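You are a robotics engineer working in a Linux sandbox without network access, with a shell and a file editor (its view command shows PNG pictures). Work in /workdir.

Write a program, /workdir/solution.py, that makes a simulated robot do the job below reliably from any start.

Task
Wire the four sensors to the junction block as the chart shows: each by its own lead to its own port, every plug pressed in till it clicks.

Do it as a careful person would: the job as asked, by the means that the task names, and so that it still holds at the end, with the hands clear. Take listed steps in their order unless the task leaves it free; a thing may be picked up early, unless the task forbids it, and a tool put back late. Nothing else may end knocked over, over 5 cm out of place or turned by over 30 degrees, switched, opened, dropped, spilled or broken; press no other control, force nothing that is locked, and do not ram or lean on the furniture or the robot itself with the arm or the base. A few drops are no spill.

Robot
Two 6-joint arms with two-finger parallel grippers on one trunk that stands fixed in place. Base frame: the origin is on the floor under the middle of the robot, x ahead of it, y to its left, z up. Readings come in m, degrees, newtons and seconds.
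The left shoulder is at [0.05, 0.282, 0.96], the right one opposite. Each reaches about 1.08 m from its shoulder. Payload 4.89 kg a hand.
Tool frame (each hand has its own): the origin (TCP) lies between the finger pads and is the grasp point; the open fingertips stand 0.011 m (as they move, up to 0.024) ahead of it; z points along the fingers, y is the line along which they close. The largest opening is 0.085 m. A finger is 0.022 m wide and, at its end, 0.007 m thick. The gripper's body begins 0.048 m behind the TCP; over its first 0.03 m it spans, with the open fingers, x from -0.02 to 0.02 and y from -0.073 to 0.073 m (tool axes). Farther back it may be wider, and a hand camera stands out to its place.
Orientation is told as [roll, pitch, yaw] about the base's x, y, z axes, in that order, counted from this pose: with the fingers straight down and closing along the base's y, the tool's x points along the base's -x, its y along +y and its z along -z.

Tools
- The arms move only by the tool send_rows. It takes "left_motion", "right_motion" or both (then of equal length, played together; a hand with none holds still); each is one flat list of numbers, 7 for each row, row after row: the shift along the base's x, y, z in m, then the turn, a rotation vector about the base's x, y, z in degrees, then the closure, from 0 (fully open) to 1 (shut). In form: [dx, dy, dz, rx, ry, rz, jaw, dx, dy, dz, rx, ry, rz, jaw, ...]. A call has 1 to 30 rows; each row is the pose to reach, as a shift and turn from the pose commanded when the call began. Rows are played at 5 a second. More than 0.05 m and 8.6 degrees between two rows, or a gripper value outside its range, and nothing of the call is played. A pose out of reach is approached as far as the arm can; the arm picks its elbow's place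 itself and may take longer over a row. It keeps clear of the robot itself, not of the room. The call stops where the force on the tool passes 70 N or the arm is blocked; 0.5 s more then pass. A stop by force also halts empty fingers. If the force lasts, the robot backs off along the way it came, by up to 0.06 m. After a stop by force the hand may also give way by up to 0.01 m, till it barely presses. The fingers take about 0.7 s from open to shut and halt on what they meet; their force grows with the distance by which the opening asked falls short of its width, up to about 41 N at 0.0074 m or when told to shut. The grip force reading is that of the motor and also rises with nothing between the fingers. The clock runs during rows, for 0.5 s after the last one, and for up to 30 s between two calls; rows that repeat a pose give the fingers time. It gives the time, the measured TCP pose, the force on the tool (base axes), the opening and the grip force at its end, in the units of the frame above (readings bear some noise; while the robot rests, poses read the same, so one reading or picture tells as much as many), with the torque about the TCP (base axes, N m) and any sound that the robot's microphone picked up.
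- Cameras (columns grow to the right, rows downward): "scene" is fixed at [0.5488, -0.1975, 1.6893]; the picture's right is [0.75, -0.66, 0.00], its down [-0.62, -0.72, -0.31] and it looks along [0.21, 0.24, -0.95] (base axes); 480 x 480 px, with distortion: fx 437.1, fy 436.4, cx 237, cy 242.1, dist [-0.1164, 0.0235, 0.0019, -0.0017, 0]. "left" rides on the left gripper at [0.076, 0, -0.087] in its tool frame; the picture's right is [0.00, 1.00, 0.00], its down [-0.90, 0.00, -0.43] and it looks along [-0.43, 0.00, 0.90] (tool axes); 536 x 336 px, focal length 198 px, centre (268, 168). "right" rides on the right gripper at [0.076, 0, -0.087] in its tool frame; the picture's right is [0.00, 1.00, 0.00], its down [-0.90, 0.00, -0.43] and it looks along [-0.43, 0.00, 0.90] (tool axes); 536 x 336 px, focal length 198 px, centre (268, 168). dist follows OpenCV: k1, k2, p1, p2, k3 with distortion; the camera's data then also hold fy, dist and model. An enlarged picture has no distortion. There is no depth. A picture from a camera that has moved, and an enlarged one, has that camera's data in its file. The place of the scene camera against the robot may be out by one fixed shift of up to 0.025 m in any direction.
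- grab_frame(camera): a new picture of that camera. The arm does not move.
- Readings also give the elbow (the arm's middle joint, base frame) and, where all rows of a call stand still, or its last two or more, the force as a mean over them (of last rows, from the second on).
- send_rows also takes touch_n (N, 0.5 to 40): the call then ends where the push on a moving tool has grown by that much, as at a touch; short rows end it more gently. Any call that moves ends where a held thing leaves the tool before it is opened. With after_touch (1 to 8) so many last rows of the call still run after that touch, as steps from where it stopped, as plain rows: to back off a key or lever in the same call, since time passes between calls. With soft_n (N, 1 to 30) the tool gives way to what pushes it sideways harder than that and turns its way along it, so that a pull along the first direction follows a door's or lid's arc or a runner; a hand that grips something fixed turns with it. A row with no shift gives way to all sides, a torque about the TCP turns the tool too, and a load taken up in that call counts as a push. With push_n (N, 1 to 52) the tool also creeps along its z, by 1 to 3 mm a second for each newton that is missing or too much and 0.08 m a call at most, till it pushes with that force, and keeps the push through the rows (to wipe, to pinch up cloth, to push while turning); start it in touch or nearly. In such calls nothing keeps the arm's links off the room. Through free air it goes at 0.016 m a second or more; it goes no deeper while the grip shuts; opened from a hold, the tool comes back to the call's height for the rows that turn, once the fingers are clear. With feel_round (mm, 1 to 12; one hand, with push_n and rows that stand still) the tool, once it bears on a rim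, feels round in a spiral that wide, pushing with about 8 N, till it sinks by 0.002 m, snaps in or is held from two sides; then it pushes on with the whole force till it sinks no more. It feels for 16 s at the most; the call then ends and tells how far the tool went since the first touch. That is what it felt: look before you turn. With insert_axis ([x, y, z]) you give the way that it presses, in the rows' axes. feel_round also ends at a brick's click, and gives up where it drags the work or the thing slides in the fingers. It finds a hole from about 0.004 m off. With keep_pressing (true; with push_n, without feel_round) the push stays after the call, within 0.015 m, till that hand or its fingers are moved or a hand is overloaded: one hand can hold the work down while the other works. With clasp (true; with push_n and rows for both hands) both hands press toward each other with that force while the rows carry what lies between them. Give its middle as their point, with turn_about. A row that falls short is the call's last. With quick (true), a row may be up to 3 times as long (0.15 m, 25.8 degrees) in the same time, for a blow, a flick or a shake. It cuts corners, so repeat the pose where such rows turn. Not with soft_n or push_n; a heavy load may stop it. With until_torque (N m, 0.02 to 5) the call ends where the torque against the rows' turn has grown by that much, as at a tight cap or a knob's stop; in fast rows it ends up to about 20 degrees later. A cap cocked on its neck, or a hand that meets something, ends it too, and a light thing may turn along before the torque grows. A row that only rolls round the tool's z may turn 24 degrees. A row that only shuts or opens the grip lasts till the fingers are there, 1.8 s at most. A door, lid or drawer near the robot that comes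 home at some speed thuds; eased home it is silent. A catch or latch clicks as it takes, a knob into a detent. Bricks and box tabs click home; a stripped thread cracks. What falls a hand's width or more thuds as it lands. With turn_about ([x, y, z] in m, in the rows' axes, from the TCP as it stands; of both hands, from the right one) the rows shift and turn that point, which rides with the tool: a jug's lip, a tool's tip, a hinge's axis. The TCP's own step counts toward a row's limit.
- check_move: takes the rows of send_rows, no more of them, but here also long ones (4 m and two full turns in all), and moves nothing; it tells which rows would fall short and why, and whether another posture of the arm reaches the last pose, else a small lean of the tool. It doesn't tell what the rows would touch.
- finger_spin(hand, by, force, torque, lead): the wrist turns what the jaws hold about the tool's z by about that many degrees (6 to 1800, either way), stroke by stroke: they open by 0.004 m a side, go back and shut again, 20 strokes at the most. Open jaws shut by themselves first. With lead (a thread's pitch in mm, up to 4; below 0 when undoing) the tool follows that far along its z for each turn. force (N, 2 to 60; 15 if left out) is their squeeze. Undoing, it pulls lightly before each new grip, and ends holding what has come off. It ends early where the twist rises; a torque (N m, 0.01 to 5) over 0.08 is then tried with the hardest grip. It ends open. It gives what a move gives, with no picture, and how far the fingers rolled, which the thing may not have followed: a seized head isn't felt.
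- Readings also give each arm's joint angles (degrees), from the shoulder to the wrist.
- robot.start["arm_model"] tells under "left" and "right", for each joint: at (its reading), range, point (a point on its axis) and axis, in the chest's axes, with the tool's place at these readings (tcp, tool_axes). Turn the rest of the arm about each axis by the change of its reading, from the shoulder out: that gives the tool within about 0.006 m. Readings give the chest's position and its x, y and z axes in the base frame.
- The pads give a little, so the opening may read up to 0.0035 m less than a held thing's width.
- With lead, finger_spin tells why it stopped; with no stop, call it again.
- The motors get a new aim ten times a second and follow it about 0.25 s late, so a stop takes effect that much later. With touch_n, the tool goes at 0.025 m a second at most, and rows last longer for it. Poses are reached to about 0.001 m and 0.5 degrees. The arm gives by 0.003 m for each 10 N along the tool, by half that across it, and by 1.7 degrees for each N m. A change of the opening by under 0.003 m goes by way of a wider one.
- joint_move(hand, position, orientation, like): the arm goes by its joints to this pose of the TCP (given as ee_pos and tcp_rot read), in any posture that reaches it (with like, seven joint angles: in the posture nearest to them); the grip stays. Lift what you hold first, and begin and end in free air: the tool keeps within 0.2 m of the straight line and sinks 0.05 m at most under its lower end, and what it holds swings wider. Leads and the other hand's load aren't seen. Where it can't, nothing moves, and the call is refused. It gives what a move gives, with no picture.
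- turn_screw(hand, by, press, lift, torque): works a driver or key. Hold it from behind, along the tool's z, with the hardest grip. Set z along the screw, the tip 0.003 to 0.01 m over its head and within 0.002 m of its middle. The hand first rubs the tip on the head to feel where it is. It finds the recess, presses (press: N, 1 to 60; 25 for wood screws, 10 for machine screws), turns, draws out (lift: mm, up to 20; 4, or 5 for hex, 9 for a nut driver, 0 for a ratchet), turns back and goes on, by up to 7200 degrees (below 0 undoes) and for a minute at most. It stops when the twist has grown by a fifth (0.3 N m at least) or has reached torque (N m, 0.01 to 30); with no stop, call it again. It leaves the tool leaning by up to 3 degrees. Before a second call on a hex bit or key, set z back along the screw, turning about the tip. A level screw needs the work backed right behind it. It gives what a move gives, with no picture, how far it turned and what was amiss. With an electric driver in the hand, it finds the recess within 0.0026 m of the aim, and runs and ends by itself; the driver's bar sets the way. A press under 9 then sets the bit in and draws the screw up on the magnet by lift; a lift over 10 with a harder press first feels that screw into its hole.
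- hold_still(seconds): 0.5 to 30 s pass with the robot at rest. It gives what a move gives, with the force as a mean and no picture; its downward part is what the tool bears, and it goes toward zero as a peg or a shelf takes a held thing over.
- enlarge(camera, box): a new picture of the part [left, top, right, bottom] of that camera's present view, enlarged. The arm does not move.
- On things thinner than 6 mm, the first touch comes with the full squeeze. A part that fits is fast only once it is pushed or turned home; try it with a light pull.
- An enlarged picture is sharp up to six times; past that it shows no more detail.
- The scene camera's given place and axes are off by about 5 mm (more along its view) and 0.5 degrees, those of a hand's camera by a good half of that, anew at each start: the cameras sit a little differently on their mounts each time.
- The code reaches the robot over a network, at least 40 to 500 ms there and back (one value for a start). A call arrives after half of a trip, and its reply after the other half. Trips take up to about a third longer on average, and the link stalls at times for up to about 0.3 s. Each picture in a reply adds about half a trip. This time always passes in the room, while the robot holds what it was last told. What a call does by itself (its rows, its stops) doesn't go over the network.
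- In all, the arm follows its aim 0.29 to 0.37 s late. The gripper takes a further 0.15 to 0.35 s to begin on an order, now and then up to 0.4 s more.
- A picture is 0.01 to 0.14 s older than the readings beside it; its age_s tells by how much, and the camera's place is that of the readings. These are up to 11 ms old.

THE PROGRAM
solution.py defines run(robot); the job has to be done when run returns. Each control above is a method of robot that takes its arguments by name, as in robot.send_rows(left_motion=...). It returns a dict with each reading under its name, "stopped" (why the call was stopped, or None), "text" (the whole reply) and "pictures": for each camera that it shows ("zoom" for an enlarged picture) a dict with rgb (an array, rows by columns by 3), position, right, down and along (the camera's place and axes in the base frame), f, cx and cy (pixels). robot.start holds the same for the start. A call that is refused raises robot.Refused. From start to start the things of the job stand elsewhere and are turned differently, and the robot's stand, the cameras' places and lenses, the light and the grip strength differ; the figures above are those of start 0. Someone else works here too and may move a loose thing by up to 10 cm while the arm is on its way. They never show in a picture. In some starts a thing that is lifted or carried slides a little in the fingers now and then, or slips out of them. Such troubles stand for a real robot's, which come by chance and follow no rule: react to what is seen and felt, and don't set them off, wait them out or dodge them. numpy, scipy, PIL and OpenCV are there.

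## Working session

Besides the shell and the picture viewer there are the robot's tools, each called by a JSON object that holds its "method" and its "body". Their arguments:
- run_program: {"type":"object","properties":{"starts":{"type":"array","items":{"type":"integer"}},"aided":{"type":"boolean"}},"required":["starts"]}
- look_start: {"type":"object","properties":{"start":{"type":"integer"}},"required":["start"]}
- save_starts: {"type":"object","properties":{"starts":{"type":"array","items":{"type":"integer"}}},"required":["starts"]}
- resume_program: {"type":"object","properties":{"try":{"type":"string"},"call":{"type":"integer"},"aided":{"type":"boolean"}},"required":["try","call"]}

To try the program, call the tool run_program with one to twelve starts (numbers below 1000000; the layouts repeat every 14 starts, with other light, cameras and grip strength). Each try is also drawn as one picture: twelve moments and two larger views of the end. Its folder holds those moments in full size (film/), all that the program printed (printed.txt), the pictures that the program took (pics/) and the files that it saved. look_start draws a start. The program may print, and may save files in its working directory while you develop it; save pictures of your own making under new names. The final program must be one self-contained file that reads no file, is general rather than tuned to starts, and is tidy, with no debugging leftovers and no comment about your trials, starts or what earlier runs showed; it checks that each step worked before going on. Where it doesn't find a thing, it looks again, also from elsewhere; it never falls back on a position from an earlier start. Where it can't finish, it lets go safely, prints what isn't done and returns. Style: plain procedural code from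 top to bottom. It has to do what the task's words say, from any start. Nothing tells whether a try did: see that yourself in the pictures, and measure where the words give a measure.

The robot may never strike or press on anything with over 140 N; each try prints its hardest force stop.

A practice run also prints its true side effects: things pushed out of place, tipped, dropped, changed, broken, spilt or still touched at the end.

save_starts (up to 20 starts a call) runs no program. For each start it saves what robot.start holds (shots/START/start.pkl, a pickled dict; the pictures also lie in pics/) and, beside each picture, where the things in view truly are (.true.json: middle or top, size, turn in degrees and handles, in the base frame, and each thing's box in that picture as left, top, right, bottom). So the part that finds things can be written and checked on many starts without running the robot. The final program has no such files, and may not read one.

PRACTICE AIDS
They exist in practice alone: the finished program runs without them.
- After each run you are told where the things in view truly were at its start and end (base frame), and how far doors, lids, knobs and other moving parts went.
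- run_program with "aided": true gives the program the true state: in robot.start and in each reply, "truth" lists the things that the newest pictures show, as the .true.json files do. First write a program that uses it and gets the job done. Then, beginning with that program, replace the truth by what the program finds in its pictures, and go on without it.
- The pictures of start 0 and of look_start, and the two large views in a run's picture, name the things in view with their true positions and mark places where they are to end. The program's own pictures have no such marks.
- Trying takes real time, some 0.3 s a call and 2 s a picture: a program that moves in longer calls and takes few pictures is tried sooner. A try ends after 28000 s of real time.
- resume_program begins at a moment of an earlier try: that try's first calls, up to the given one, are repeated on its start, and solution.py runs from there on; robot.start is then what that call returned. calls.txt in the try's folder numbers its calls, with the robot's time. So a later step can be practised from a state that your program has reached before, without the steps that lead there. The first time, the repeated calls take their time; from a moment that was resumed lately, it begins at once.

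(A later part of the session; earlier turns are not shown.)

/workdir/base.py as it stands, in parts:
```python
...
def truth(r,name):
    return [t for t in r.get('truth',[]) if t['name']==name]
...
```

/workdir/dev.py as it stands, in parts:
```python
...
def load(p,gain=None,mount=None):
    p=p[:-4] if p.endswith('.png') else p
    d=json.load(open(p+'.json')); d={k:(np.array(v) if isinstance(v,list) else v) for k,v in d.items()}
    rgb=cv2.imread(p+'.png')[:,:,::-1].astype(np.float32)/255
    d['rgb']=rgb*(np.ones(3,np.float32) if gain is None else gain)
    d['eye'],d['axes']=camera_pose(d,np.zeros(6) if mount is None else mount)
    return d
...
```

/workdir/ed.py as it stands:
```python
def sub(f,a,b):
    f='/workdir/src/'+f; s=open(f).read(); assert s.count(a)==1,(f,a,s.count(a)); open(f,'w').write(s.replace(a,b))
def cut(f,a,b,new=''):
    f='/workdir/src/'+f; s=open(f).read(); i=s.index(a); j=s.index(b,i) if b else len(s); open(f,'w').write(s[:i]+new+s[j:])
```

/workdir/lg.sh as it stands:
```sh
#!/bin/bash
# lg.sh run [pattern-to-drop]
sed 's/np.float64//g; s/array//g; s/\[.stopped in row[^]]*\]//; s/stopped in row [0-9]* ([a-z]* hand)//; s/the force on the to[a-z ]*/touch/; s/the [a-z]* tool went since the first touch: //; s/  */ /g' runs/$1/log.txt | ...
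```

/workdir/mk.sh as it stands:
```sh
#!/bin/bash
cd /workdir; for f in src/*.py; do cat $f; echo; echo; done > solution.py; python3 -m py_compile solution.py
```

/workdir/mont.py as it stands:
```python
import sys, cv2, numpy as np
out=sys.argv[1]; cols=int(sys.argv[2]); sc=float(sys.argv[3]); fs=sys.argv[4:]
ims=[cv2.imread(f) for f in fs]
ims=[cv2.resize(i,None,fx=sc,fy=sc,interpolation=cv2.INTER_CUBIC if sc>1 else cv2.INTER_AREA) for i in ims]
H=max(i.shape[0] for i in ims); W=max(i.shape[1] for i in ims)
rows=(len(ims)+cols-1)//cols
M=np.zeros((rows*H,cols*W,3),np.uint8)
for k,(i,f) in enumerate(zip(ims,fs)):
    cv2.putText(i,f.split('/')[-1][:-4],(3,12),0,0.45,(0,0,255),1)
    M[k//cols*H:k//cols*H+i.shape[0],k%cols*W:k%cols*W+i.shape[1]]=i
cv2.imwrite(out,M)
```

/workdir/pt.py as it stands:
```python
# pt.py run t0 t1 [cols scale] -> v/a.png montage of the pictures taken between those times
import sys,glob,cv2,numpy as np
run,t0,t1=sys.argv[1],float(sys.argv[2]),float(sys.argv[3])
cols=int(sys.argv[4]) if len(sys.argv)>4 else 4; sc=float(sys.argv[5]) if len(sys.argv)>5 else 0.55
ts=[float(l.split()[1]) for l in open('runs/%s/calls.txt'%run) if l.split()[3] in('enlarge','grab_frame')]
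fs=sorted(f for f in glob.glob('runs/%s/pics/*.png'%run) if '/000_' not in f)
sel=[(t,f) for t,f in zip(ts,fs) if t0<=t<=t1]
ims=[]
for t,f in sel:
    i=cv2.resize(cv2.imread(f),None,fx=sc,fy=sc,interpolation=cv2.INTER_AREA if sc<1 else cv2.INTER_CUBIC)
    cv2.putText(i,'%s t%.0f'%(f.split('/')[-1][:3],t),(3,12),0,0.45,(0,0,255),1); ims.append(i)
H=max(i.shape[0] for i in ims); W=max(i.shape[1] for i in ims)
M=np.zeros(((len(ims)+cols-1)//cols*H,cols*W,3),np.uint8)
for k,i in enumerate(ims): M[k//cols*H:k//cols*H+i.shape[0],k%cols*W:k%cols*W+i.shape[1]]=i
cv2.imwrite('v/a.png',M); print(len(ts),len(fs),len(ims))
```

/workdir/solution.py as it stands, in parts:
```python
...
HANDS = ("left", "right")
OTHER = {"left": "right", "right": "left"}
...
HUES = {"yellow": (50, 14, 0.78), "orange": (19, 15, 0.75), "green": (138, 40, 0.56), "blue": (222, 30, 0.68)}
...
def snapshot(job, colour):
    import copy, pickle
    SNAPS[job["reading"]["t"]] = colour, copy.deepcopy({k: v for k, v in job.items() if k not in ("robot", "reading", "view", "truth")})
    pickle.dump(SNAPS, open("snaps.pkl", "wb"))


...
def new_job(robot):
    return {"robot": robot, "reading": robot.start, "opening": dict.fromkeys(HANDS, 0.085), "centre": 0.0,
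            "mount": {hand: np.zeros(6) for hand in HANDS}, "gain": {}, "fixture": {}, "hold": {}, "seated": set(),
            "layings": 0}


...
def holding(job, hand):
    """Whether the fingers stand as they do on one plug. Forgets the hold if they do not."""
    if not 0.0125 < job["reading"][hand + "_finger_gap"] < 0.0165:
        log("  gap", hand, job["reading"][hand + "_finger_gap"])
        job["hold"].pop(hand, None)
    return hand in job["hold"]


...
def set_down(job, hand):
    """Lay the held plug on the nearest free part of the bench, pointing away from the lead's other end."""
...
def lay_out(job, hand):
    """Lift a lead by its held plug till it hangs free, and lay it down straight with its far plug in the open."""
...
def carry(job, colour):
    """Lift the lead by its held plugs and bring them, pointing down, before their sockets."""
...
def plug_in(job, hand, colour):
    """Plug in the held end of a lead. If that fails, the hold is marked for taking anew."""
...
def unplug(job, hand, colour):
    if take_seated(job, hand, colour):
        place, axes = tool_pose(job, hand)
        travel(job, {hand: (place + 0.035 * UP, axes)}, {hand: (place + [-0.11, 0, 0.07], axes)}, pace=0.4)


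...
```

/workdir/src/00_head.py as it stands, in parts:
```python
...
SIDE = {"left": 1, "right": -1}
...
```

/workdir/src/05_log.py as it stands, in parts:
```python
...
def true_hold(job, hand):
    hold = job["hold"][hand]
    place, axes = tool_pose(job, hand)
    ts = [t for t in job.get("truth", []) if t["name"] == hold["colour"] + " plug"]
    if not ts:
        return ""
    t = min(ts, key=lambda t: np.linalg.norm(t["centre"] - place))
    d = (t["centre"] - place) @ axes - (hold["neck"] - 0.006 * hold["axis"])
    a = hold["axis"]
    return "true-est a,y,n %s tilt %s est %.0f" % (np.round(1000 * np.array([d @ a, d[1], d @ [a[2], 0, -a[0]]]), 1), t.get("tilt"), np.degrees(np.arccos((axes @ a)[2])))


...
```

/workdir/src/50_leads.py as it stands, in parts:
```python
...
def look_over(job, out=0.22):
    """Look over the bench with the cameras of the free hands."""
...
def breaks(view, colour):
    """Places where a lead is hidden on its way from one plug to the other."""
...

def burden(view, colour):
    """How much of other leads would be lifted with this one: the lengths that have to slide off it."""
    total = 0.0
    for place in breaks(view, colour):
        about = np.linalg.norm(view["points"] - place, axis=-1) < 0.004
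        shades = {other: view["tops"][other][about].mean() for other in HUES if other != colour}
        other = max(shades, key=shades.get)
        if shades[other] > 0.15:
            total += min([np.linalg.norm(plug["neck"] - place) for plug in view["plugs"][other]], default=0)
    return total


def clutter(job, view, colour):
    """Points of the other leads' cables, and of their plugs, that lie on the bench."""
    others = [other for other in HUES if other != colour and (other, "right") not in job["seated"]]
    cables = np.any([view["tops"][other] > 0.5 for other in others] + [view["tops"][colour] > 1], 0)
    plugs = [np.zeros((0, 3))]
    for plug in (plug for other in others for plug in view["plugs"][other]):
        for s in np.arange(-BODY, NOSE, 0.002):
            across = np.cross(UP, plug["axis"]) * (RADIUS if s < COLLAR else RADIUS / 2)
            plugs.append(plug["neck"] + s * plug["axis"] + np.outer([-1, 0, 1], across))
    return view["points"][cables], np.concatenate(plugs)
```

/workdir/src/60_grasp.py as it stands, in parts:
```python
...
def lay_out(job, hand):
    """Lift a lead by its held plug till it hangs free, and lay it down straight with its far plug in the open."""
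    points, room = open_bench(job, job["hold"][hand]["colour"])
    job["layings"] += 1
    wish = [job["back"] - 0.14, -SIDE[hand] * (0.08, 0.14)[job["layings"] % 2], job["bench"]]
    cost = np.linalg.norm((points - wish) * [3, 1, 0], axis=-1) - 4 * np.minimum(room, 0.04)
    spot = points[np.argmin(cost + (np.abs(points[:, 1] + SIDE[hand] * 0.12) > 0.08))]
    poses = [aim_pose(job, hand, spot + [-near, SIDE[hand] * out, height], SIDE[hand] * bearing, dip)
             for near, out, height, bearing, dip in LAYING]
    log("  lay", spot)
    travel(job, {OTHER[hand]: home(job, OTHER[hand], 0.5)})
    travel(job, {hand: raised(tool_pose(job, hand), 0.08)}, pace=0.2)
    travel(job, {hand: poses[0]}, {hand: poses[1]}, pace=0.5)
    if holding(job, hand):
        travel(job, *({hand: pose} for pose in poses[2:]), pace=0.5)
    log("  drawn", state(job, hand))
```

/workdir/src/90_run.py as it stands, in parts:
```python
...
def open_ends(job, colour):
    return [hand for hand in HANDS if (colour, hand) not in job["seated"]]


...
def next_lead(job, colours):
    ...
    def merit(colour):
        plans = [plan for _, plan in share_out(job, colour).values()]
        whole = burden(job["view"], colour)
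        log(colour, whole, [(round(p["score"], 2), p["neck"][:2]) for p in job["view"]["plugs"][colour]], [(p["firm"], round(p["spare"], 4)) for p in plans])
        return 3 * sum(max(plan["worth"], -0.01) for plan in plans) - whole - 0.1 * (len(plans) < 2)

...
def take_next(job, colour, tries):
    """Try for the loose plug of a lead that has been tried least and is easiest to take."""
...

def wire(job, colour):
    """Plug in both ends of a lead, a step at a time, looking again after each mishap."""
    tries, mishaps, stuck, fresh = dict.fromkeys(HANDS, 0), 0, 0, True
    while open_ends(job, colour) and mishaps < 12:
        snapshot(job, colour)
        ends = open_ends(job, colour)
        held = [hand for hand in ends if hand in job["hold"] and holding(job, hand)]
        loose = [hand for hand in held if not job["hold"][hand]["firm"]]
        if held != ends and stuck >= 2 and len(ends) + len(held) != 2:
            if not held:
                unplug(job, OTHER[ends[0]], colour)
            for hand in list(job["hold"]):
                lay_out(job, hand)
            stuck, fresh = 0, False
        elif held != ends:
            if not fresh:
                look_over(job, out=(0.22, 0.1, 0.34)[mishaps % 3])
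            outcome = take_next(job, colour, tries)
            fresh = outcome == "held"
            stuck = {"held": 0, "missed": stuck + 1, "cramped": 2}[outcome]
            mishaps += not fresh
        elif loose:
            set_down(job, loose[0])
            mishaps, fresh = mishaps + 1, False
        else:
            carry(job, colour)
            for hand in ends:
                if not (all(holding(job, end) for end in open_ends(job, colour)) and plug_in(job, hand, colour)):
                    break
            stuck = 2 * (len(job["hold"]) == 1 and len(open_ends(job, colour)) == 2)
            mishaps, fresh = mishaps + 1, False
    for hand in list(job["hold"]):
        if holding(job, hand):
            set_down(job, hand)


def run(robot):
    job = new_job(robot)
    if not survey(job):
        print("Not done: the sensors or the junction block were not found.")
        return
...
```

```bash
cd /workdir; python3 sm.py 017 | cut -c1-700
```

```text
017_start14:
  blue: L-held R-held press press
  green: L-held R-held feel press press
  yellow: L-held R-held press press
  orange: L-held R-held feel press press
  stand yL 0.4/0.88 oL -0.0/1.00 gL -0.1/1.00 bL -0.2/1.00 yR -0.3/1.00 oR 0.2/1.00 gR 0.0/0.97 bR -0.3/1.00
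017_start16:
  yellow: L-held R-held press press
  green: L-held R-held press press
  blue: L-held R-held press feel press
  orange: L-held (move) R-held setdown R-held press press
  stand yL 0.3/0.91 oL -0.2/1.00 gL -0.4/1.00 bL -0.2/0.97 yR 0.6/0.88 oR -0.1/1.00 gR 0.0/0.97 bR -0.5/1.00
017_start18:
  yellow: R-held L-held press SLID[-2.5, -0.1, 0.1] t1 feel press
  orange: R-held GAP0.0 L-missed L-held SLID[1.1, -0.5, -0.1] t9 press? setdown L-held press press
  green: R-held (move) L-missed (move) L-held setdown L-held feel press press
  blue: L-held R-held press feel press
  stand yL -0.1/0.91 oL -0.2/1.00 gL -0.1/0.81 bL -0.2/1.00 yR -0.7/1.00 oR -0.5/1.00 gR -0.4/0.97 bR -0.1/1.00
017_start19:
  secure yellow: setdown
  orange: L-held R-held press SLID[2.3, -0.3, -0.7] t1 press
  green: L-held R-held SLID[-0.3, 0.1, 1.8] t4 feel press? SLID[1.5, -0.1, -2.3] t1 feel press
  yellow: L-held R-held press SLID[1.9, 0.2, -2.8] t0 feel press
  blue: L-held R-held SLID[-0.4, 0.3, 2.4] t7 feel press press
  stand yL -0.2/0.91 oL 0.1/1.00 gL -0.4/1.00 bL 0.6/0.97 yR -0.3/1.00 oR -0.0/1.00 gR 0.0/1.00 bR 0.6/0.97
017_start20:
  blue: L-held R-held press feel press
  yellow: R-held (move) L-held setdown L-held press press
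  orange: L-held R-held press SLID[-0.1, 0.6, 0.7] t6 feel press
  green: L-held R-held press press
  stand yL 0.1/1.00 oL -0.0/1.00 gL 0.0/1.00 bL -0.0/0.97 yR -0.3/1.00 oR 1.0/1.00 gR -0.0/0.97 bR -0.7/1.00
017_start22:
  blue: L-held R-held press press
  green: L-held R-missed R-held press press
  yellow: L-held R-held press press
  orange: R-held (move) L-missed (move) L-missed drawn STOP[ ['left hand out of reach, approached as far as the arm can: row 12 (row 12: joint] (move) STOP[ ['left hand out of reach, approached as far as the arm can: row 4 (row 4: joint 3] L-cramped drawn STOP[ ['left hand out of reach, approached as far as the arm can: row 10 (row 10: joint] (move) L-cramped drawn STOP[ ['left hand out of reach, approached as far as the arm can: row 9 (row 9: joint 3] (move) L-cramped drawn (move) L-cramped drawn (move) L-cramped drawn (move) L-cramped drawn (move) L-cramped drawn (move) L-cramped drawn (move) L-cramped drawn (move) L-cramped setdown
  stand yL -0.2/0.88 gL -0.0/1.00 bL -0.2/1.00 yR -0.6/1.00 gR 0.0/0.81 bR -0.5/1.00
  orange: R-held (move) L-cramped drawn L-cramped drawn (move) L-cramped drawn L-cramped drawn (move) L-cramped drawn L-cramped drawn L-cramped drawn (move) L-cramped drawn L-cramped drawn (move) L-cramped drawn L-cramped drawn L-cramped setdown
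  stand yL -0.0/0.88 gL 0.0/0.97 bL -0.2/0.97 yR -0.8/1.00 gR -0.2/0.81 bR -0.7/1.00
  orange: R-held (move) L-cramped drawn L-cramped drawn L-cramped drawn L-cramped drawn L-cramped drawn L-cramped drawn L-cramped drawn L-cramped drawn L-cramped drawn L-cramped drawn L-cramped drawn L-cramped setdown
  stand yL 0.1/0.88 gL -0.1/1.00 bL -0.2/0.97 yR -0.7/1.00 gR -0.2/0.78 bR -0.6/1.00
  PRINTED Not done: the orange lead is not plugged into the sensors.
Not done: the orange lead is not plugged into the block.
```

```bash
cd /workdir && ./lg.sh 017_start22 '^ (over|travel: :|aim|end|stands|told)' | grep -A26 -m1 "===== orange" | cut -c1-150; python3 pt.py 017_start22 275 440 4 0.55
```

```text
===== orange
 near [ 0.7631 -0.4958 0.7447] [-0.3053 -0.9517 -0.0335] 1.0 miss[ 0.9 -0.1 -3.1]
 plan True 0.03 0.0245 [72.215 28.0819 0. ]
 both [ 0.7618 -0.4959 0.7469] [-0.3164 -0.9484 -0.0197] 1.0 miss[-0.3 -0.3 -1. ]
 down [0.0006 0.0004 0.0003] True t307 p[0.7682, -0.4783, 0.766] r[0.0, 30.1, 71.6] F[-1.1, -0.6, 0.8] gap0.0296 : the force on the t 
 right held
 near [0.825 0.0065 0.7489] [-0.258 0.9603 -0.1058] 0.9688 miss[-0.5 0.7 0.5]
 plan False 0.02 -0.0007 [-74.9616 -6.0755 0. ]
 both [0.8251 0.0065 0.7475] [-0.2539 0.9619 -0.1018] 0.9844 miss[-0.3 0.7 -0.9]
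 down [ 0.0002 -0.0003 0.0052] False t321 p[0.8273, -0.0013, 0.7747] r[0.0, -5.6, -75.2] F[0.0, 0.4, 0.7] gap0.0195 : touch
 left missed
 near [0.8245 0.0066 0.7495] [-0.2654 0.9578 -0.1106] 0.9375 miss[-0.9 0.9 1.2]
 plan False 0.02 -0.0002 [-74.5148 -6.3522 0. ]
 both [0.8252 0.0067 0.7478] [-0.2503 0.9629 -0.1007] 0.9688 miss[-0.2 0.9 -0.6]
 down [ 0.0003 -0.0002 0.005 ] False t340 p[0.8275, -0.0011, 0.7748] r[-0.2, -5.9, -75.6] F[1.0, -0.3, 0.6] gap0.0195 : touch
 left missed
 lay [0.7445 0.1399 0.7453]
 drawn t369 p[0.7449, -0.3608, 0.7939] r[0.1, 29.9, 90.4] F[0.1, -0.5, -1.1] gap0.0147 
 travel: ['left hand out of reach, approached as far as the arm can: row 12 (row 12: joint ']
 near [ 0.9196 -0.0841 0.7548] [ 0.9219 0.3865 -0.0257] 1.0 miss[ 2.1 -0.5 -4.1]
 plan False 0.02 0.0 [-157.2568 -1.4738 0. ]
 travel: ['left hand out of reach, approached as far as the arm can: row 4 (row 4: joint 3 ']
 left cramped
 lay [0.7445 0.0799 0.7453]
 drawn t401 p[0.7445, -0.4213, 0.7935] r[-0.3, 30.1, 89.8] F[1.4, 0.6, 0.7] gap0.0147 
 travel: ['left hand out of reach, approached as far as the arm can: row 10 (row 10: joint ']
 near [ 0.9159 -0.0967 0.7452] [ 0.9298 0.3236 -0.1757] 0.9688 miss[ 1.3 -0.6 -2.7]
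126 126 16
```

View /workdir/v/a.png

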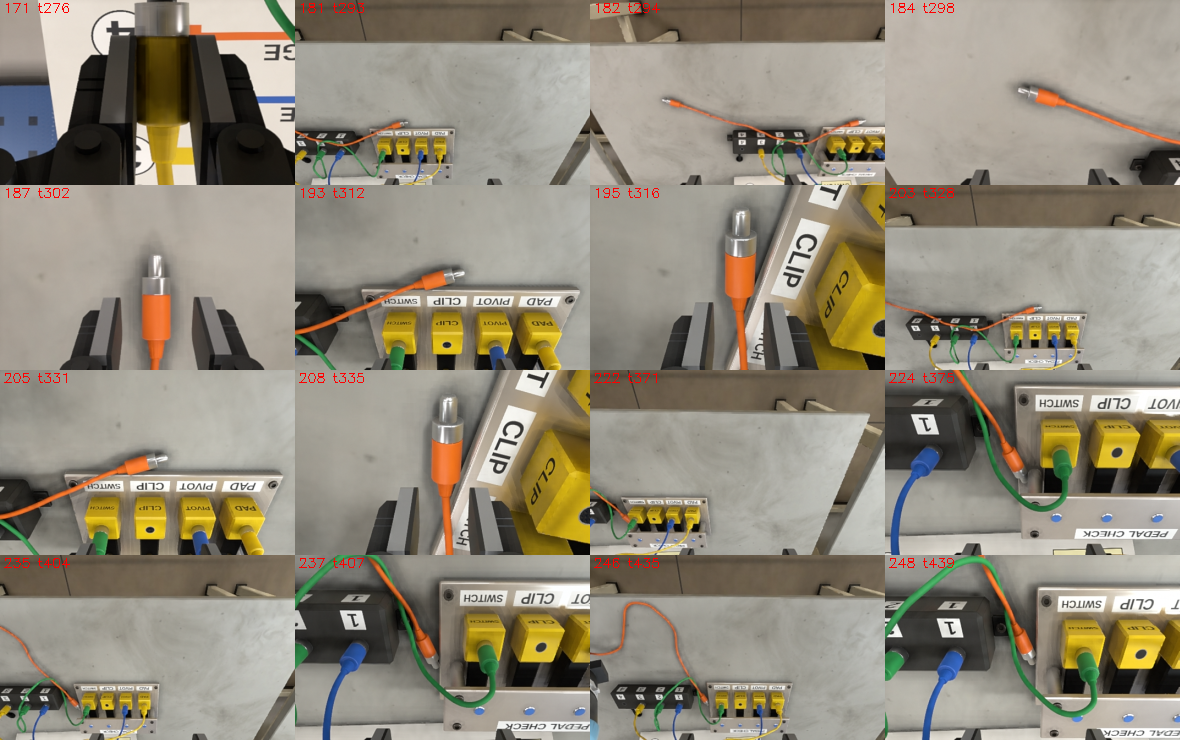

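```bash
cd /workdir && grep -E "^(yellow|green|orange|blue) " runs/017_start22/log.txt | head -9 | cut -c1-40; awk '$4=="enlarge" && $2>110 && $2<215 {printf "%s ",$2}' runs/017_start22/calls.txt; python3 - <<'E'
import glob,cv2,numpy as np
run='017_start22'
ts=[float(l.split()[1]) for l in open('runs/%s/calls.txt'%run) if l.split()[3] in('enlarge','grab_frame')]
fs=sorted(f for f in glob.glob('runs/%s/pics/*.png'%run) if '/000_' not in f)
pairs=[(fs[i],fs[i+1],ts[i]) for i in range(len(ts)-1) if ts[i+1]-ts[i]<1.2 and ts[i]<290]
print(pairs)
cv2.imwrite('v/a.png',np.vstack([np.hstack([cv2.imread(b)[50:300],cv2.imread(a)[50:300]]) for a,b,t in pairs[1:3]]))
E
```

```text
yellow 0.0866 [(0.97, array([0.7314, 0.2
orange 0.3285 [(0.96, array([0.7845, 0.1
green 0.055 [(0.96, array([0.8341, 0.235
blue 0.0 [(0.94, array([0.6756, 0.1606])
yellow 0.0865 [(0.97, array([0.7314, 0.2
orange 0.3279 [(0.96, array([ 0.7971, -0
green 0.0556 [(0.96, array([0.832 , 0.23
yellow 0.0 [(0.96, array([0.732 , 0.2674
orange 0.0 [(0.95, array([ 0.762 , -0.49
123.0 123.6 127.9 132.8 142.6 146.7 153.4 156.6 160.6 181.0 199.5 [('runs/017_start22/pics/081_zoom.png', 'runs/017_start22/pics/082_zoom.png', 123.0), ('runs/017_start22/pics/137_zoom.png', 'runs/017_start22/pics/138_zoom.png', 216.4)]
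```

View /workdir/v/a.png

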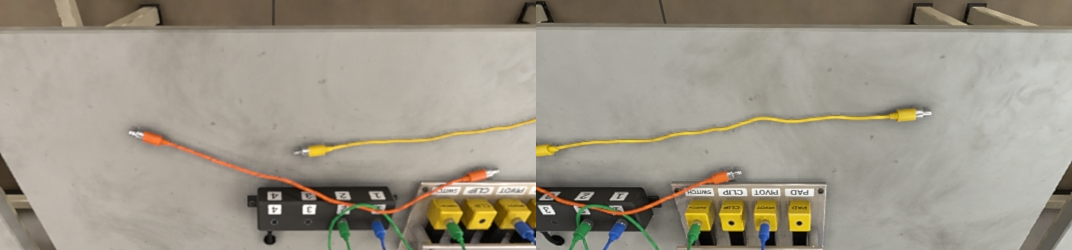

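```bash
cd /workdir && python3 - <<'E'
import cv2,numpy as np
P='runs/017_start22/pics/'
import glob
fs=sorted(glob.glob(P+'*zoom.png')); print(fs[24:34])
a=cv2.resize(cv2.imread(P+'082_zoom.png')[100:260,130:],None,fx=1.6,fy=1.6,interpolation=cv2.INTER_CUBIC)
b=cv2.resize(cv2.imread(P+'081_zoom.png')[100:260,:406],None,fx=1.6,fy=1.6,interpolation=cv2.INTER_CUBIC)
cv2.imwrite('v/b.png',np.hstack([a,b]))
E
python3 pt.py 017_start22 127 162 4 0.55; python3 -c "
import cv2,numpy as np
a=cv2.imread('v/a.png');b=cv2.imread('v/b.png');W=max(a.shape[1],b.shape[1])
cv2.imwrite('v/a.png',np.vstack([np.pad(i,((0,0),(0,W-i.shape[1]),(0,0))) for i in (b,a)]))"
```

```text
['runs/017_start22/pics/101_zoom.png', 'runs/017_start22/pics/104_zoom.png', 'runs/017_start22/pics/106_zoom.png', 'runs/017_start22/pics/116_zoom.png', 'runs/017_start22/pics/126_zoom.png', 'runs/017_start22/pics/137_zoom.png', 'runs/017_start22/pics/138_zoom.png', 'runs/017_start22/pics/140_zoom.png', 'runs/017_start22/pics/143_zoom.png', 'runs/017_start22/pics/149_zoom.png']
126 126 7
```

View /workdir/v/a.png

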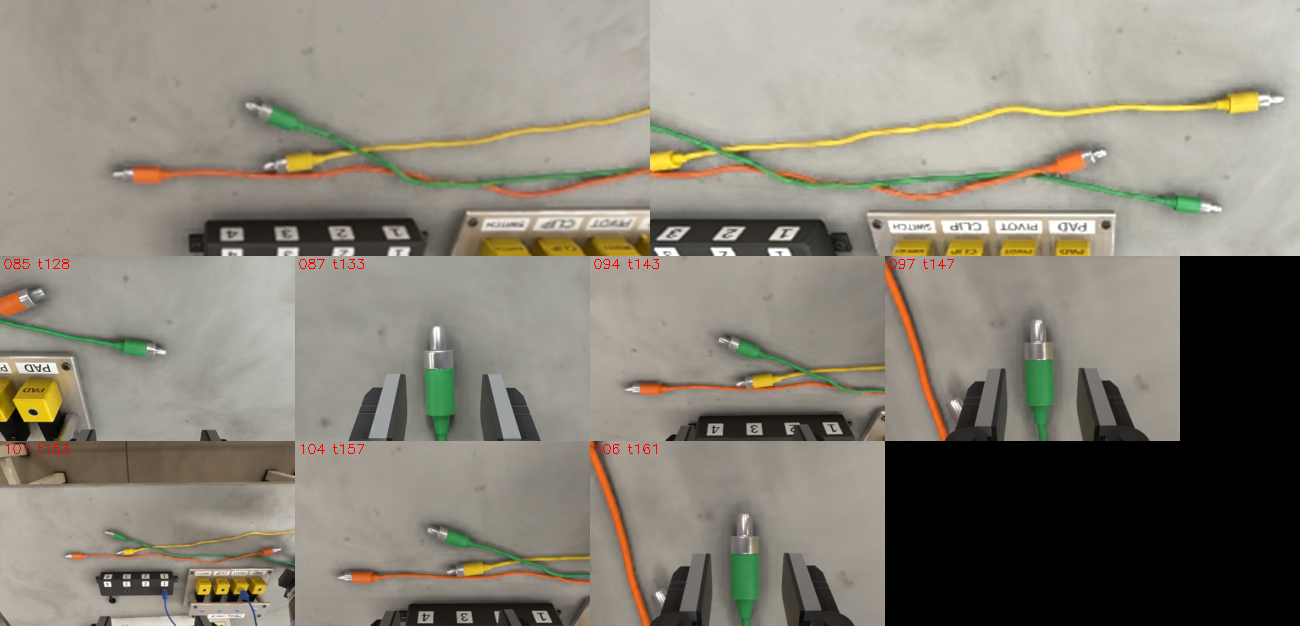

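```bash
cd /workdir && for s in 14 16 18 19 20 22; do echo "-- $s"; grep -E "^  (see|hold|touch|feel|press|gap)" runs/017_start$s/log.txt | sed 's/ t[0-9]* p\[.*//; s/true-est a,y,n//; s/  */ /g' | awk '/^ see/{printf "\n"} {printf "%s |",$0}' | grep -E "feel|tilt [3-9]|gap" | python3 -c "
import sys,re
for l in sys.stdin:
    print(re.sub(r'(touch|feel|press) \[(.*?)\]',lambda m:m.group(1)[0]+str([round(float(x)*1000,1) for x in m.group(2).split()]),l.strip()))"; done; ./lg.sh 017_start18 '^ (over|travel: :|aim|end|stands|see|hold|touch|feel|press)' | grep -A16 -m1 "===== orange" | cut -c1-130
```

```text
-- 14
see -0.4 0.7 | hold left [ 0.4 0.1 -0.3] tilt 1 est 180 | t[-0.1, 1.1, 20.5] | f[-1.4, -0.1, 12.6] | p[-1.5, -0.1, 8.7] |
see -1.1 0.6 | hold left [-0.5 -0.5 -0.3] tilt 1 est 180 | t[1.8, 1.4, 20.4] | f[-1.2, -0.2, 12.5] | p[-1.0, -0.0, 8.5] |
-- 16
see 0.7 0.8 | hold right [ 0.4 0.3 -0.3] tilt 3 est 180 | t[-0.3, -0.4, 13.9] | p[-0.5, -0.3, 8.4] |
see 0.1 0.85 | hold right [ 0.3 0.7 -0.1] tilt 1 est 180 | t[1.3, -0.6, 20.6] | f[-1.6, -0.1, 12.7] | p[-1.7, -0.1, 8.8] |
-- 18
see -2.5 0.4 | hold right [-2.5 -0.1 0.1] tilt 1 est 180 | t[1.0, -0.1, 20.7] | f[-0.5, 1.5, 11.2] | p[-0.5, 1.9, 9.3] | gap left 0.0 |
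see 0.2 0.3 | hold left [ 1.1 -0.5 -0.1] tilt 9 est 180 | t[3.2, -0.0, 16.2] | p[2.9, 0.0, 13.7] |
see 0.8 0.55 | hold left [ 1. -0.1 -0.4] tilt 1 est 180 | t[-0.3, -2.3, 20.5] | f[0.1, -0.1, 12.3] | p[0.1, 0.1, 8.7] |
see -2.0 0.5 | hold right [-1.1 -0.6 -0.4] tilt 3 est 180 | t[-0.5, -0.1, 20.5] | f[0.2, 1.3, 13.0] | p[0.3, 1.2, 8.8] |
-- 19
see 0.5 0.9 | hold left [-0.1 -0.1 0.2] tilt 3 est 180 | t[0.8, -0.6, 13.4] | p[0.7, -0.8, 8.3] |
see -0.2 0.8 | hold left [-0.3 0.1 1.8] tilt 4 est 180 | t[0.3, -0.4, 20.6] | f[1.7, -0.4, 8.9] | p[1.7, -0.4, 8.9] |
see 1.1 0.6 | hold right [ 1.5 -0.1 -2.3] tilt 1 est 180 | t[-0.1, -1.2, 20.5] | f[-1.8, -1.5, 12.6] | p[-2.2, -1.8, 8.4] |
see 1.3 0.6 | hold right [ 1.9 0.2 -2.8] tilt 0 est 180 | t[-0.4, 0.3, 20.4] | f[-1.9, -2.0, 12.5] | p[-1.8, -1.8, 8.3] |
see -0.4 0.65 | hold left [-0.4 0.3 2.4] tilt 7 est 180 | t[0.1, -0.2, 20.7] | f[3.6, -0.5, 13.7] | p[3.2, -0.6, 9.2] |
-- 20
see -1.0 0.3 | hold right [-1.3 -0.6 0.6] tilt 1 est 180 | t[-1.0, 0.4, 20.7] | f[1.6, 0.9, 12.7] | p[1.6, 0.9, 8.7] |
see -1.0 0.55 | hold right [-0.1 0.6 0.7] tilt 6 est 180 | t[0.1, 1.3, 20.6] | f[3.2, 0.8, 14.0] | p[2.7, 0.8, 9.4] |
-- 22
===== orange
 near [ 0.7451 -0.312 0.7462] [-0.1594 -0.9866 -0.0344] 1.0 miss[ 1.1 -1.1 -1.6]
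 plan True 0.023 0.0029 [80.8251 28.0265 0. ]
 both [ 0.7443 -0.3122 0.7474] [-0.1752 -0.9841 -0.0296] 1.0 miss[ 0.4 -1.3 -0.4]
 down [ 0.0009 -0. 0.0004] True t140 p[0.7484, -0.2943, 0.7667] r[-0.3, 30.1, 79.9] F[-0.5, -0.1, -0.1] gap0.0238 : the force on t
 told [ 6.2814 0. 26.001 ] t143 p[0.7484, -0.2942, 0.7677] r[-0.2, 30.1, 79.9] F[0.03, -0.13, 0.27] gap0.0148 
 right held
 near [0.7526 0.2196 0.747 ] [ 0.0014 0.9996 -0.0295] 1.0 miss[-0.4 -0.4 -0.8]
 plan True 0.03 0.0064 [-90.0774 28.3104 0. ]
 both [0.7453 0.2211 0.7615] [-0.0809 0.9716 0.2225] 0.75 miss[-0.2 1.2 12.2]
 down [ 0.0014 -0.0013 0.0011] True t156 p[0.7485, 0.1979, 0.7769] r[-0.1, 42.8, -85.6] F[0.4, -0.6, -0.5] gap0.0303 
 told [ 4.9776 -0. 29.1803] t157 p[0.7492, 0.1978, 0.7795] r[0.0, 42.9, -85.5] F[-0.05, 0.17, 3.31] gap0.0 
 gap left 0.0
 left missed
 near [0.7468 0.2187 0.7465] [-0.0502 0.9981 -0.0369] 1.0 miss[ 0.1 -0.3 -1.3]
 plan True 0.03 0.0089 [-87.1214 27.8867 0. ]
 both [0.7464 0.2188 0.7471] [-0.0653 0.9976 -0.0221] 1.0 miss[-0.2 -0.2 -0.8]
```

```bash
cd /workdir && cat > jumps.py <<'E'
import sys,glob,numpy as np,re
for d in sorted(glob.glob('/workdir/runs/%s_start*'%sys.argv[1]),key=lambda d:int(d.split('start')[1])):
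    rows=[l.split() for l in open(d+'/truth.txt')]
    import pickle
    sn=pickle.load(open(d+'/snaps.pkl','rb')); first={}
    for t,(c,_) in sorted(sn.items()): first.setdefault(c[0],t)
    last={}; out=[]
    for r in rows:
        t,c,p=float(r[0]),r[1],np.array(r[2:5],float)
        L=last.setdefault(c,[])
        if t>first.get(c,1e9)+14: continue
        k=min(range(len(L)),key=lambda k:np.linalg.norm(L[k][1]-p),default=None)
        if k is None or (len(L)<2 and np.linalg.norm(L[k][1]-p)>0.3): L.append((t,p)); continue
        if np.linalg.norm(L[k][1]-p)>0.015: out.append('%s t%.0f-%.0f %s'%(c,L[k][0],t,np.round((p-L[k][1])*100).astype(int).tolist()))
        L[k]=(t,p)
    print(d.split('/')[-1],{k:round(v) for k,v in first.items()},'; '.join(out))
E
python3 jumps.py 017
```

```text
017_start14 {'b': 47, 'g': 136, 'y': 230, 'o': 319} o t147-158 [2, 0, 0]; o t147-158 [2, -1, 0]; o t258-280 [5, -1, 0]; o t258-280 [5, -1, 0]
017_start16 {'y': 35, 'g': 108, 'b': 181, 'o': 258} 
017_start18 {'y': 40, 'o': 126, 'g': 286, 'b': 416} 
017_start19 {'o': 67, 'g': 148, 'y': 231, 'b': 311} y t45-67 [11, -8, 2]
017_start20 {'b': 40, 'y': 124, 'o': 231, 'g': 313} 
017_start22 {'b': 39, 'g': 123, 'y': 216, 'o': 293} o t160-181 [4, -12, 0]; o t160-181 [-3, -9, 0]
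```

```bash
cd /workdir && python3 - <<'E'
from ed import *
f='50_leads.py'
cut(f,'def burden','def clutter','''def burdens(view, colour):
    """Where other leads lie across this one, each with the length that has to slide off when it is lifted."""
    found = []
    for place in breaks(view, colour):
        about = np.linalg.norm(view["points"] - place, axis=-1) < 0.004
        shades = {other: view["tops"][other][about].mean() for other in HUES if other != colour}
        other = max(shades, key=shades.get)
        if shades[other] > 0.15:
            found.append((place, min([np.linalg.norm(plug["neck"] - place) for plug in view["plugs"][other]], default=0)))
    return found


''')
f='90_run.py'
sub(f,'''whole = burden(job["view"], colour)''','''whole = sum(length for _, length in burdens(job["view"], colour))''')
cut(f,'def wire','def run','''def wire(job, colour):
    """Plug in both ends of a lead, a step at a time, looking again after each mishap."""
    tries, rounds, misses, fresh = dict.fromkeys(HANDS, 0), 0, 0, True
    crossings = [place[1] for place, _ in burdens(job["view"], colour)]
    tangled = bool(crossings)
    if tangled:
        middle = np.mean([plug["neck"][1] for plug in job["view"]["plugs"][colour]])
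        tries["left" if np.mean(crossings) > middle else "right"] = 1
    while open_ends(job, colour) and rounds < 12:
        snapshot(job, colour)
        ends = open_ends(job, colour)
        held = [hand for hand in ends if hand in job["hold"] and holding(job, hand)]
        unfit = [hand for hand in held if not job["hold"][hand]["firm"]]
        if held == ends and unfit:
            set_down(job, unfit[0])
        elif held == ends:
            carry(job, colour)
            for hand in ends:
                if not (all(holding(job, end) for end in open_ends(job, colour)) and plug_in(job, hand, colour)):
                    break
            tangled = len(job["hold"]) == 1 and len(open_ends(job, colour)) == 2
        elif tangled and held:
            lay_out(job, held[0])
            tangled, misses = False, 0
        elif tangled and len(ends) == 1:
            unplug(job, OTHER[ends[0]], colour)
        else:
            if not fresh:
                look_over(job, out=(0.22, 0.1, 0.34)[misses % 3])
            outcome = take_next(job, colour, tries)
            misses += outcome != "held"
            tangled |= outcome == "cramped" or misses >= 2
            if outcome == "held":
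                fresh, misses = True, 0
                continue
        rounds, fresh = rounds + 1, False
    for hand in list(job["hold"]):
        if holding(job, hand):
            set_down(job, hand)


''')
open('/workdir/tests/resume.py','w').write('''
def restore(robot, run_name):
    import pickle
    snaps = pickle.load(open("/workdir/runs/%s/snaps.pkl" % run_name, "rb"))
    return snaps
''')
E
cat > mkr.py <<'E'
# mkr.py run t "python body" : solution.py that resumes from the snapshot nearest to time t; prints the call number
import sys,pickle,subprocess,numpy as np
run,t,body=sys.argv[1],float(sys.argv[2]),sys.argv[3]
sn=pickle.load(open('/workdir/runs/%s/snaps.pkl'%run,'rb'))
k=min(sn,key=lambda k:abs(k-t)); colour,job=sn[k]
calls=[l.split() for l in open('/workdir/runs/%s/calls.txt'%run)]
n=min((c for c in calls if c[3]=='send_rows'),key=lambda c:abs(float(c[1])-k))
subprocess.run('/workdir/mk.sh')
np.set_printoptions(precision=8)
open('/workdir/solution.py','a').write('''
def run(robot):
    from numpy import array, float32
    job = new_job(robot)
    job.update(%r)
    colour = %r
%s
''' % (job,colour,'\n'.join('    '+l for l in body.split('\n'))))
print('snapshot',k,colour,list(job['hold']),job['seated'],'call',n[0],n[1])
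E
python3 mkr.py 017_start22 123 'look_over(job)
wire(job, "green")
look_over(job)
peek(job)'
```

```text
snapshot 122.8 green [] {('blue', 'right'), ('blue', 'left')} call 62 122.8
```

{"method": "resume_program", "body": {"try": "017_start22", "call": 62, "aided": true}}

```text
start 22: the program ran to its end; ended at 224 s after 50 calls; force stops 0; side effects: none; picture: runs/018_start22/film.png
truly, at the start (base frame, m): yellow lead middle [0.756, 0.001, 0.743]; yellow plug middle [0.732, 0.26, 0.747], turned 58.0 degrees; yellow plug middle [0.787, -0.258, 0.747], turned 83.0 degrees; blue lead middle [0.679, -0.106, 0.743]; blue plug middle [0.675, 0.154, 0.747], turned 56.0 degrees; blue plug middle [0.684, -0.366, 0.747], turned 37.0 degrees; orange lead middle [0.806, -0.137, 0.743]; orange plug middle [0.785, 0.118, 0.748], turned -126.0 degrees; orange plug middle [0.797, -0.397, 0.747], turned 46.0 degrees; green lead middle [0.802, -0.029, 0.745]; green plug middle [0.831, 0.228, 0.747], turned 38.0 degrees; green plug middle [0.743, -0.276, 0.748], turned -114.0 degrees
truly, at the end (base frame, m): yellow lead middle [0.751, 0.001, 0.743]; yellow plug middle [0.731, 0.26, 0.748], turned 77.0 degrees; yellow plug middle [0.786, -0.256, 0.748], turned 69.0 degrees; blue lead middle [0.986, -0.058, 0.801]; blue plug middle [0.885, 0.061, 0.803], turned -2.0 degrees; blue plug middle [0.951, -0.265, 0.748], turned -34.0 degrees; orange lead middle [0.807, -0.156, 0.745]; orange plug middle [0.798, 0.104, 0.748], turned -174.0 degrees; orange plug middle [0.816, -0.416, 0.748], turned 0.0 degrees; green lead middle [0.968, -0.13, 0.879]; green plug middle [0.885, -0.043, 0.803], turned 16.0 degrees; green plug middle [0.885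, -0.209, 0.803], turned -180.0 degrees
```

```bash
cd /workdir && ./lg.sh 018_start22 '^ (over|travel: :|aim|end|stands|told|near|both|down)' | cut -c1-120; sed -i 's/^sel=/ts=ts[len(ts)-len(fs):]\nsel=/' pt.py; python3 pt.py 018_start22 0 1000 4 0.55
```

```text
 plan True 0.03 0.0153 [67.4506 28.1253 0. ]
 right held
 lay [0.7695 0.1549 0.7453]
 travel: ['right hand out of reach, approached as far as the arm can: row 5 (row 5: joint 3']
 drawn t160 p[0.77, -0.3465, 0.7951] r[0.2, 30.1, 89.9] F[-0.6, -0.7, -0.1] gap0.0151 
 plan True 0.02 0.0028 [-50.5453 15.9249 0. ]
 left held
 see 0.3 0.7
 hold left true-est a,y,n [ 0.1 -0.3 -1.1] tilt 2 est 180
 touch [ 0.0002 -0.0003 0.0141] t193 p[0.8658, -0.0433, 0.8204] r[-0.3, -60.1, 0.8] F[-0.7, 2.8, 6.1] gap0.0147 
 press [ 0.0001 -0.0004 0.008 ] t196 p[0.8656, -0.0433, 0.8141] r[-1.1, -60.6, 1.5] F[-1.3, 1.4, 2.0] gap0.0147 : touch[
 see -0.5 0.8
 hold right true-est a,y,n [-0.1 0.2 -0.1] tilt 1 est 180
 touch [0.0005 0.0003 0.0145] t211 p[0.8651, -0.2091, 0.8207] r[0.5, -60.5, -0.2] F[-0.7, 0.3, 7.0] gap0.0151 
 press [0.0011 0.0001 0.0084] t214 p[0.8655, -0.2093, 0.8145] r[0.6, -61.0, -0.3] F[0.8, -0.1, 2.5] gap0.0151 : the forc
 peek []
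12 12 12
```

View /workdir/v/a.png

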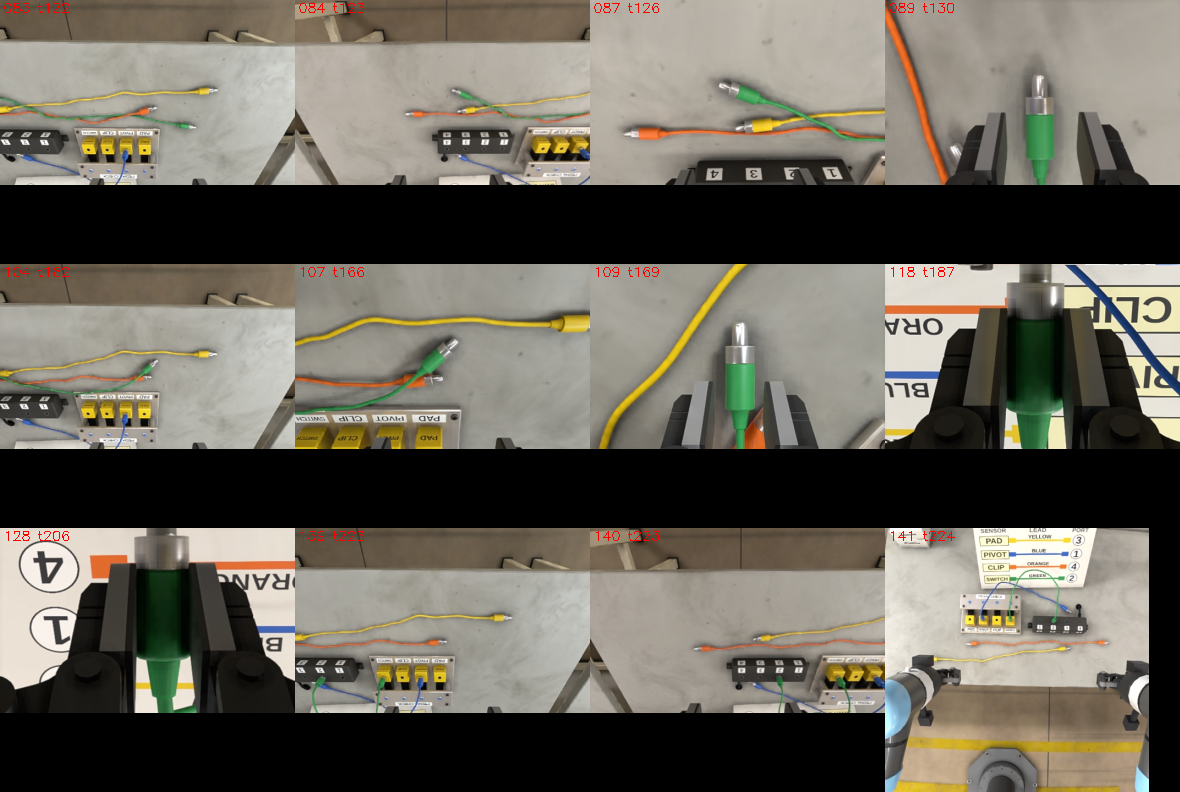

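```bash
cd /workdir && python3 - <<'E'
from ed import *
f='60_grasp.py'
sub(f,'''(0.08, 0.14)[job["layings"] % 2], job["bench"]]
    cost = np.linalg.norm((points - wish) * [3, 1, 0], axis=-1) - 4 * np.minimum(room, 0.04)
    spot = points[np.argmin(cost + (np.abs(points[:, 1] + SIDE[hand] * 0.12) > 0.08))]
''','''(0.07, 0.12)[job["layings"] % 2], job["bench"]]
    spot = points[np.argmin(np.sum(((points - wish) / [0.03, 0.05, 1]) ** 2, 1) - np.minimum(room, 0.04) / 0.008)]
''')
E
python3 mkr.py 017_start22 123 'inspect(job)
look_over(job)
log("===== blue")
wire(job, "blue")
inspect(job)'
```

```text
snapshot 122.8 green [] {('blue', 'left'), ('blue', 'right')} call 62 122.8
```

{"method": "resume_program", "body": {"try": "017_start22", "call": 62, "aided": true}}

```text
start 22: the program ran to its end; ended at 286 s after 72 calls; force stops 0; side effects: none; picture: runs/019_start22/film.png
truly, at the start (base frame, m): yellow lead middle [0.756, 0.001, 0.743]; yellow plug middle [0.732, 0.26, 0.747], turned 58.0 degrees; yellow plug middle [0.787, -0.258, 0.747], turned 83.0 degrees; blue lead middle [0.679, -0.106, 0.743]; blue plug middle [0.675, 0.154, 0.747], turned 56.0 degrees; blue plug middle [0.684, -0.366, 0.747], turned 37.0 degrees; orange lead middle [0.806, -0.137, 0.743]; orange plug middle [0.785, 0.118, 0.748], turned -126.0 degrees; orange plug middle [0.797, -0.397, 0.747], turned 46.0 degrees; green lead middle [0.802, -0.029, 0.745]; green plug middle [0.831, 0.228, 0.747], turned 38.0 degrees; green plug middle [0.743, -0.276, 0.748], turned -114.0 degrees
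truly, at the end (base frame, m): yellow lead middle [0.754, 0.001, 0.743]; yellow plug middle [0.732, 0.26, 0.748], turned 179.0 degrees; yellow plug middle [0.786, -0.257, 0.748], turned -172.0 degrees; blue lead middle [0.971, -0.051, 0.862]; blue plug middle [0.885, 0.061, 0.803], turned -1.0 degrees; blue plug middle [0.886, -0.157, 0.803], turned -170.0 degrees; orange lead middle [0.802, -0.137, 0.743]; orange plug middle [0.798, 0.122, 0.748], turned -144.0 degrees; orange plug middle [0.797, -0.397, 0.748], turned 145.0 degrees; green lead middle [0.794, -0.028, 0.744]; green plug middle [0.829, 0.23, 0.748], turned 170.0 degrees; green plug middle [0.743, -0.281, 0.748], turned -19.0 degrees
```

```bash
cd /workdir && ./lg.sh 019_start22 '^ (over|travel: :|aim|end|told|both|down)' | cut -c1-150
```

```text
 stands blue left [ 0. 0.0001 -0.0003] 1.0
 stands blue right [-0. 0.0049 0.0165] 0.1562
 stands blue right [-0. -0. -0.0064] 0.125
 gap right 0.0001
===== blue
 near [ 0.9497 -0.27 0.7413] [-0.5425 -0.8379 -0.0604] 1.0 miss[ 1.9 0. -6.3]
 plan True 0.02 -0.0138 [57.0786 38.5364 0. ]
 right cramped
 lay [ 0.7245 -0.1201 0.7453]
 drawn t196 p[0.7246, 0.3806, 0.7923] r[0.4, 30.0, -89.8] F[-0.1, -0.3, -0.4] gap0.0151 
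 near [ 0.7482 -0.0538 0.7454] [ 0.8449 -0.5292 0.0777] 1.0 miss[ 1.1 0.4 -3.1]
 plan True 0.023 0.0039 [147.9404 34.4583 0. ]
 right held
 see 0.6 0.9
 hold left true-est a,y,n [0.2 0.1 0.7] tilt 0 est 180
 touch [-0.0002 -0.0005 0.0141] t237 p[0.8675, 0.0606, 0.8219] r[0.2, -59.9, -0.1] F[-0.5, 0.2, 6.4] gap0.0151 
 press [ 0.0001 -0.0002 0.0083] t240 p[0.8676, 0.0609, 0.8159] r[-0.2, -60.6, 0.3] F[0.4, -0.1, 2.7] gap0.0151 : touch['heard: snap', 'stopped in row 
 see 0.7 0.9
 hold right true-est a,y,n [ 0.9 -0.5 0.5] tilt 2 est 180
 touch [-0.0007 0.0003 0.0209] t254 p[0.8638, -0.1568, 0.8282] r[-0.8, -60.6, 0.6] F[0.5, 0.5, 1.1] gap0.0148 : touch
 feel [ 0.0017 -0.0001 0.0128] t261 p[0.8658, -0.1577, 0.8196] r[0.6, -61.9, 0.2] F[-0.08, 0.01, 7.14] gap0.0148 : it sank and bears a ['[0.0023, -0.0
 press [0.0013 0. 0.0083] t264 p[0.8652, -0.1575, 0.8149] r[0.6, -62.4, 0.1] F[-0.7, 1.1, 1.1] gap0.0148 : the force on the t ['heard: snap', 'stopped
 stands blue left [ 0. -0. -0.0006] 0.9688
 stands blue right [ 0. -0.0005 0.0005] 0.9688
```

```bash
cd /workdir && python3 - <<'E'
import json,glob
for s in range(14):
    for f in sorted(glob.glob('shots/%d/pics/*scene.true.json'%s)):
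        d=json.load(open(f)); d=d if isinstance(d,list) else d.get('things',d)
        for t in d:
            if 'chart' in t['name']: print(s,t['centre'],t['size'],t['yaw'],t.get('box'))
E
ls runs/008_start0/pics | grep png | tr '\n' ' '; python3 mont.py v/a.png 3 0.75 runs/008_start{0,2,5,7,9,10}/pics/006_left.png
```

```text
000_left.png 000_right.png 000_scene.png 002_zoom.png 003_zoom.png 004_scene.png 006_left.png 
```

View /workdir/v/a.png

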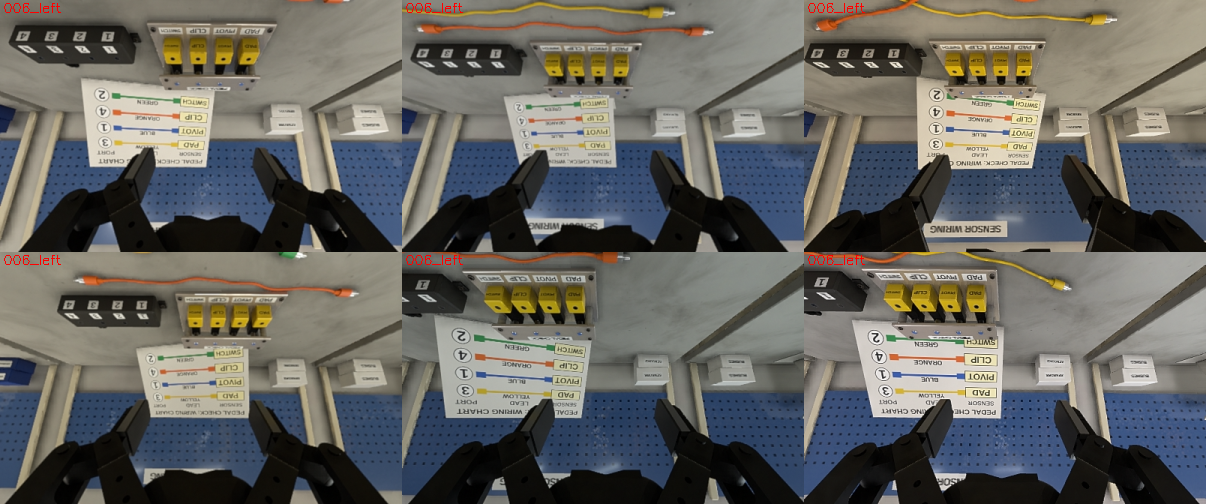

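```bash
cd /workdir && find shots/0 | head; python3 - <<'E'
import json,glob
for s in range(14):
    for f in sorted(glob.glob('shots/%d/**/*scene*true.json'%s,recursive=True)):
        d=json.load(open(f))
        if isinstance(d,dict): d=[v for v in d.values() if isinstance(v,list)][0]
        for t in d:
            if 'chart' in t['name']: print(s,t['centre'],t['size'],t['yaw'],t.get('box'))
E
```

```text
shots/0
shots/0/start.pkl
shots/0/pics
shots/0/pics/000_scene.png
shots/0/pics/000_left.json
shots/0/pics/000_left.png
shots/0/pics/000_scene.json
shots/0/pics/000_scene.true.json
shots/0/pics/000_right.true.json
shots/0/pics/000_right.png
```

```bash
cd /workdir && head -c 500 shots/0/pics/000_scene.true.json; echo; grep -l -i chart shots/*/pics/*.json | head -3; python3 - <<'E'
import pickle,glob
for f in sorted(glob.glob('/workdir/runs/*/job.pkl')):
    j=pickle.load(open(f,'rb'))
    print(f.split('/')[-2],round(j['back'],3),round(j['centre'],3),[(t['centre'],t['size'],t['yaw']) for t in j.get('truth',[]) if 'chart' in t['name']])
E
```

```text
{"time_s": 0.0, "things": [{"name": "yellow lead", "centre": [0.736, -0.018, 0.744], "corners": [[0.727, -0.252, 0.747], [0.727, -0.252, 0.747], [0.725, 0.217, 0.747], [0.725, 0.217, 0.747]], "top_z": 0.747, "box": [178, 191, 318, 345]}, {"name": "yellow plug", "centre": [0.722, 0.242, 0.747], "size": [0.015, 0.015, 0.054], "yaw": 54.0, "tilt": 90, "foot_top_z": [0.74, 0.755], "box": [161, 176, 179, 193]}, {"name": "yellow plug", "centre": [0.726, -0.277, 0.747], "size": [0.015, 0.015, 0.054], "Traceback (most recent call last):
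  File "<stdin>", line 4, in <module>
KeyError: 'back'
```

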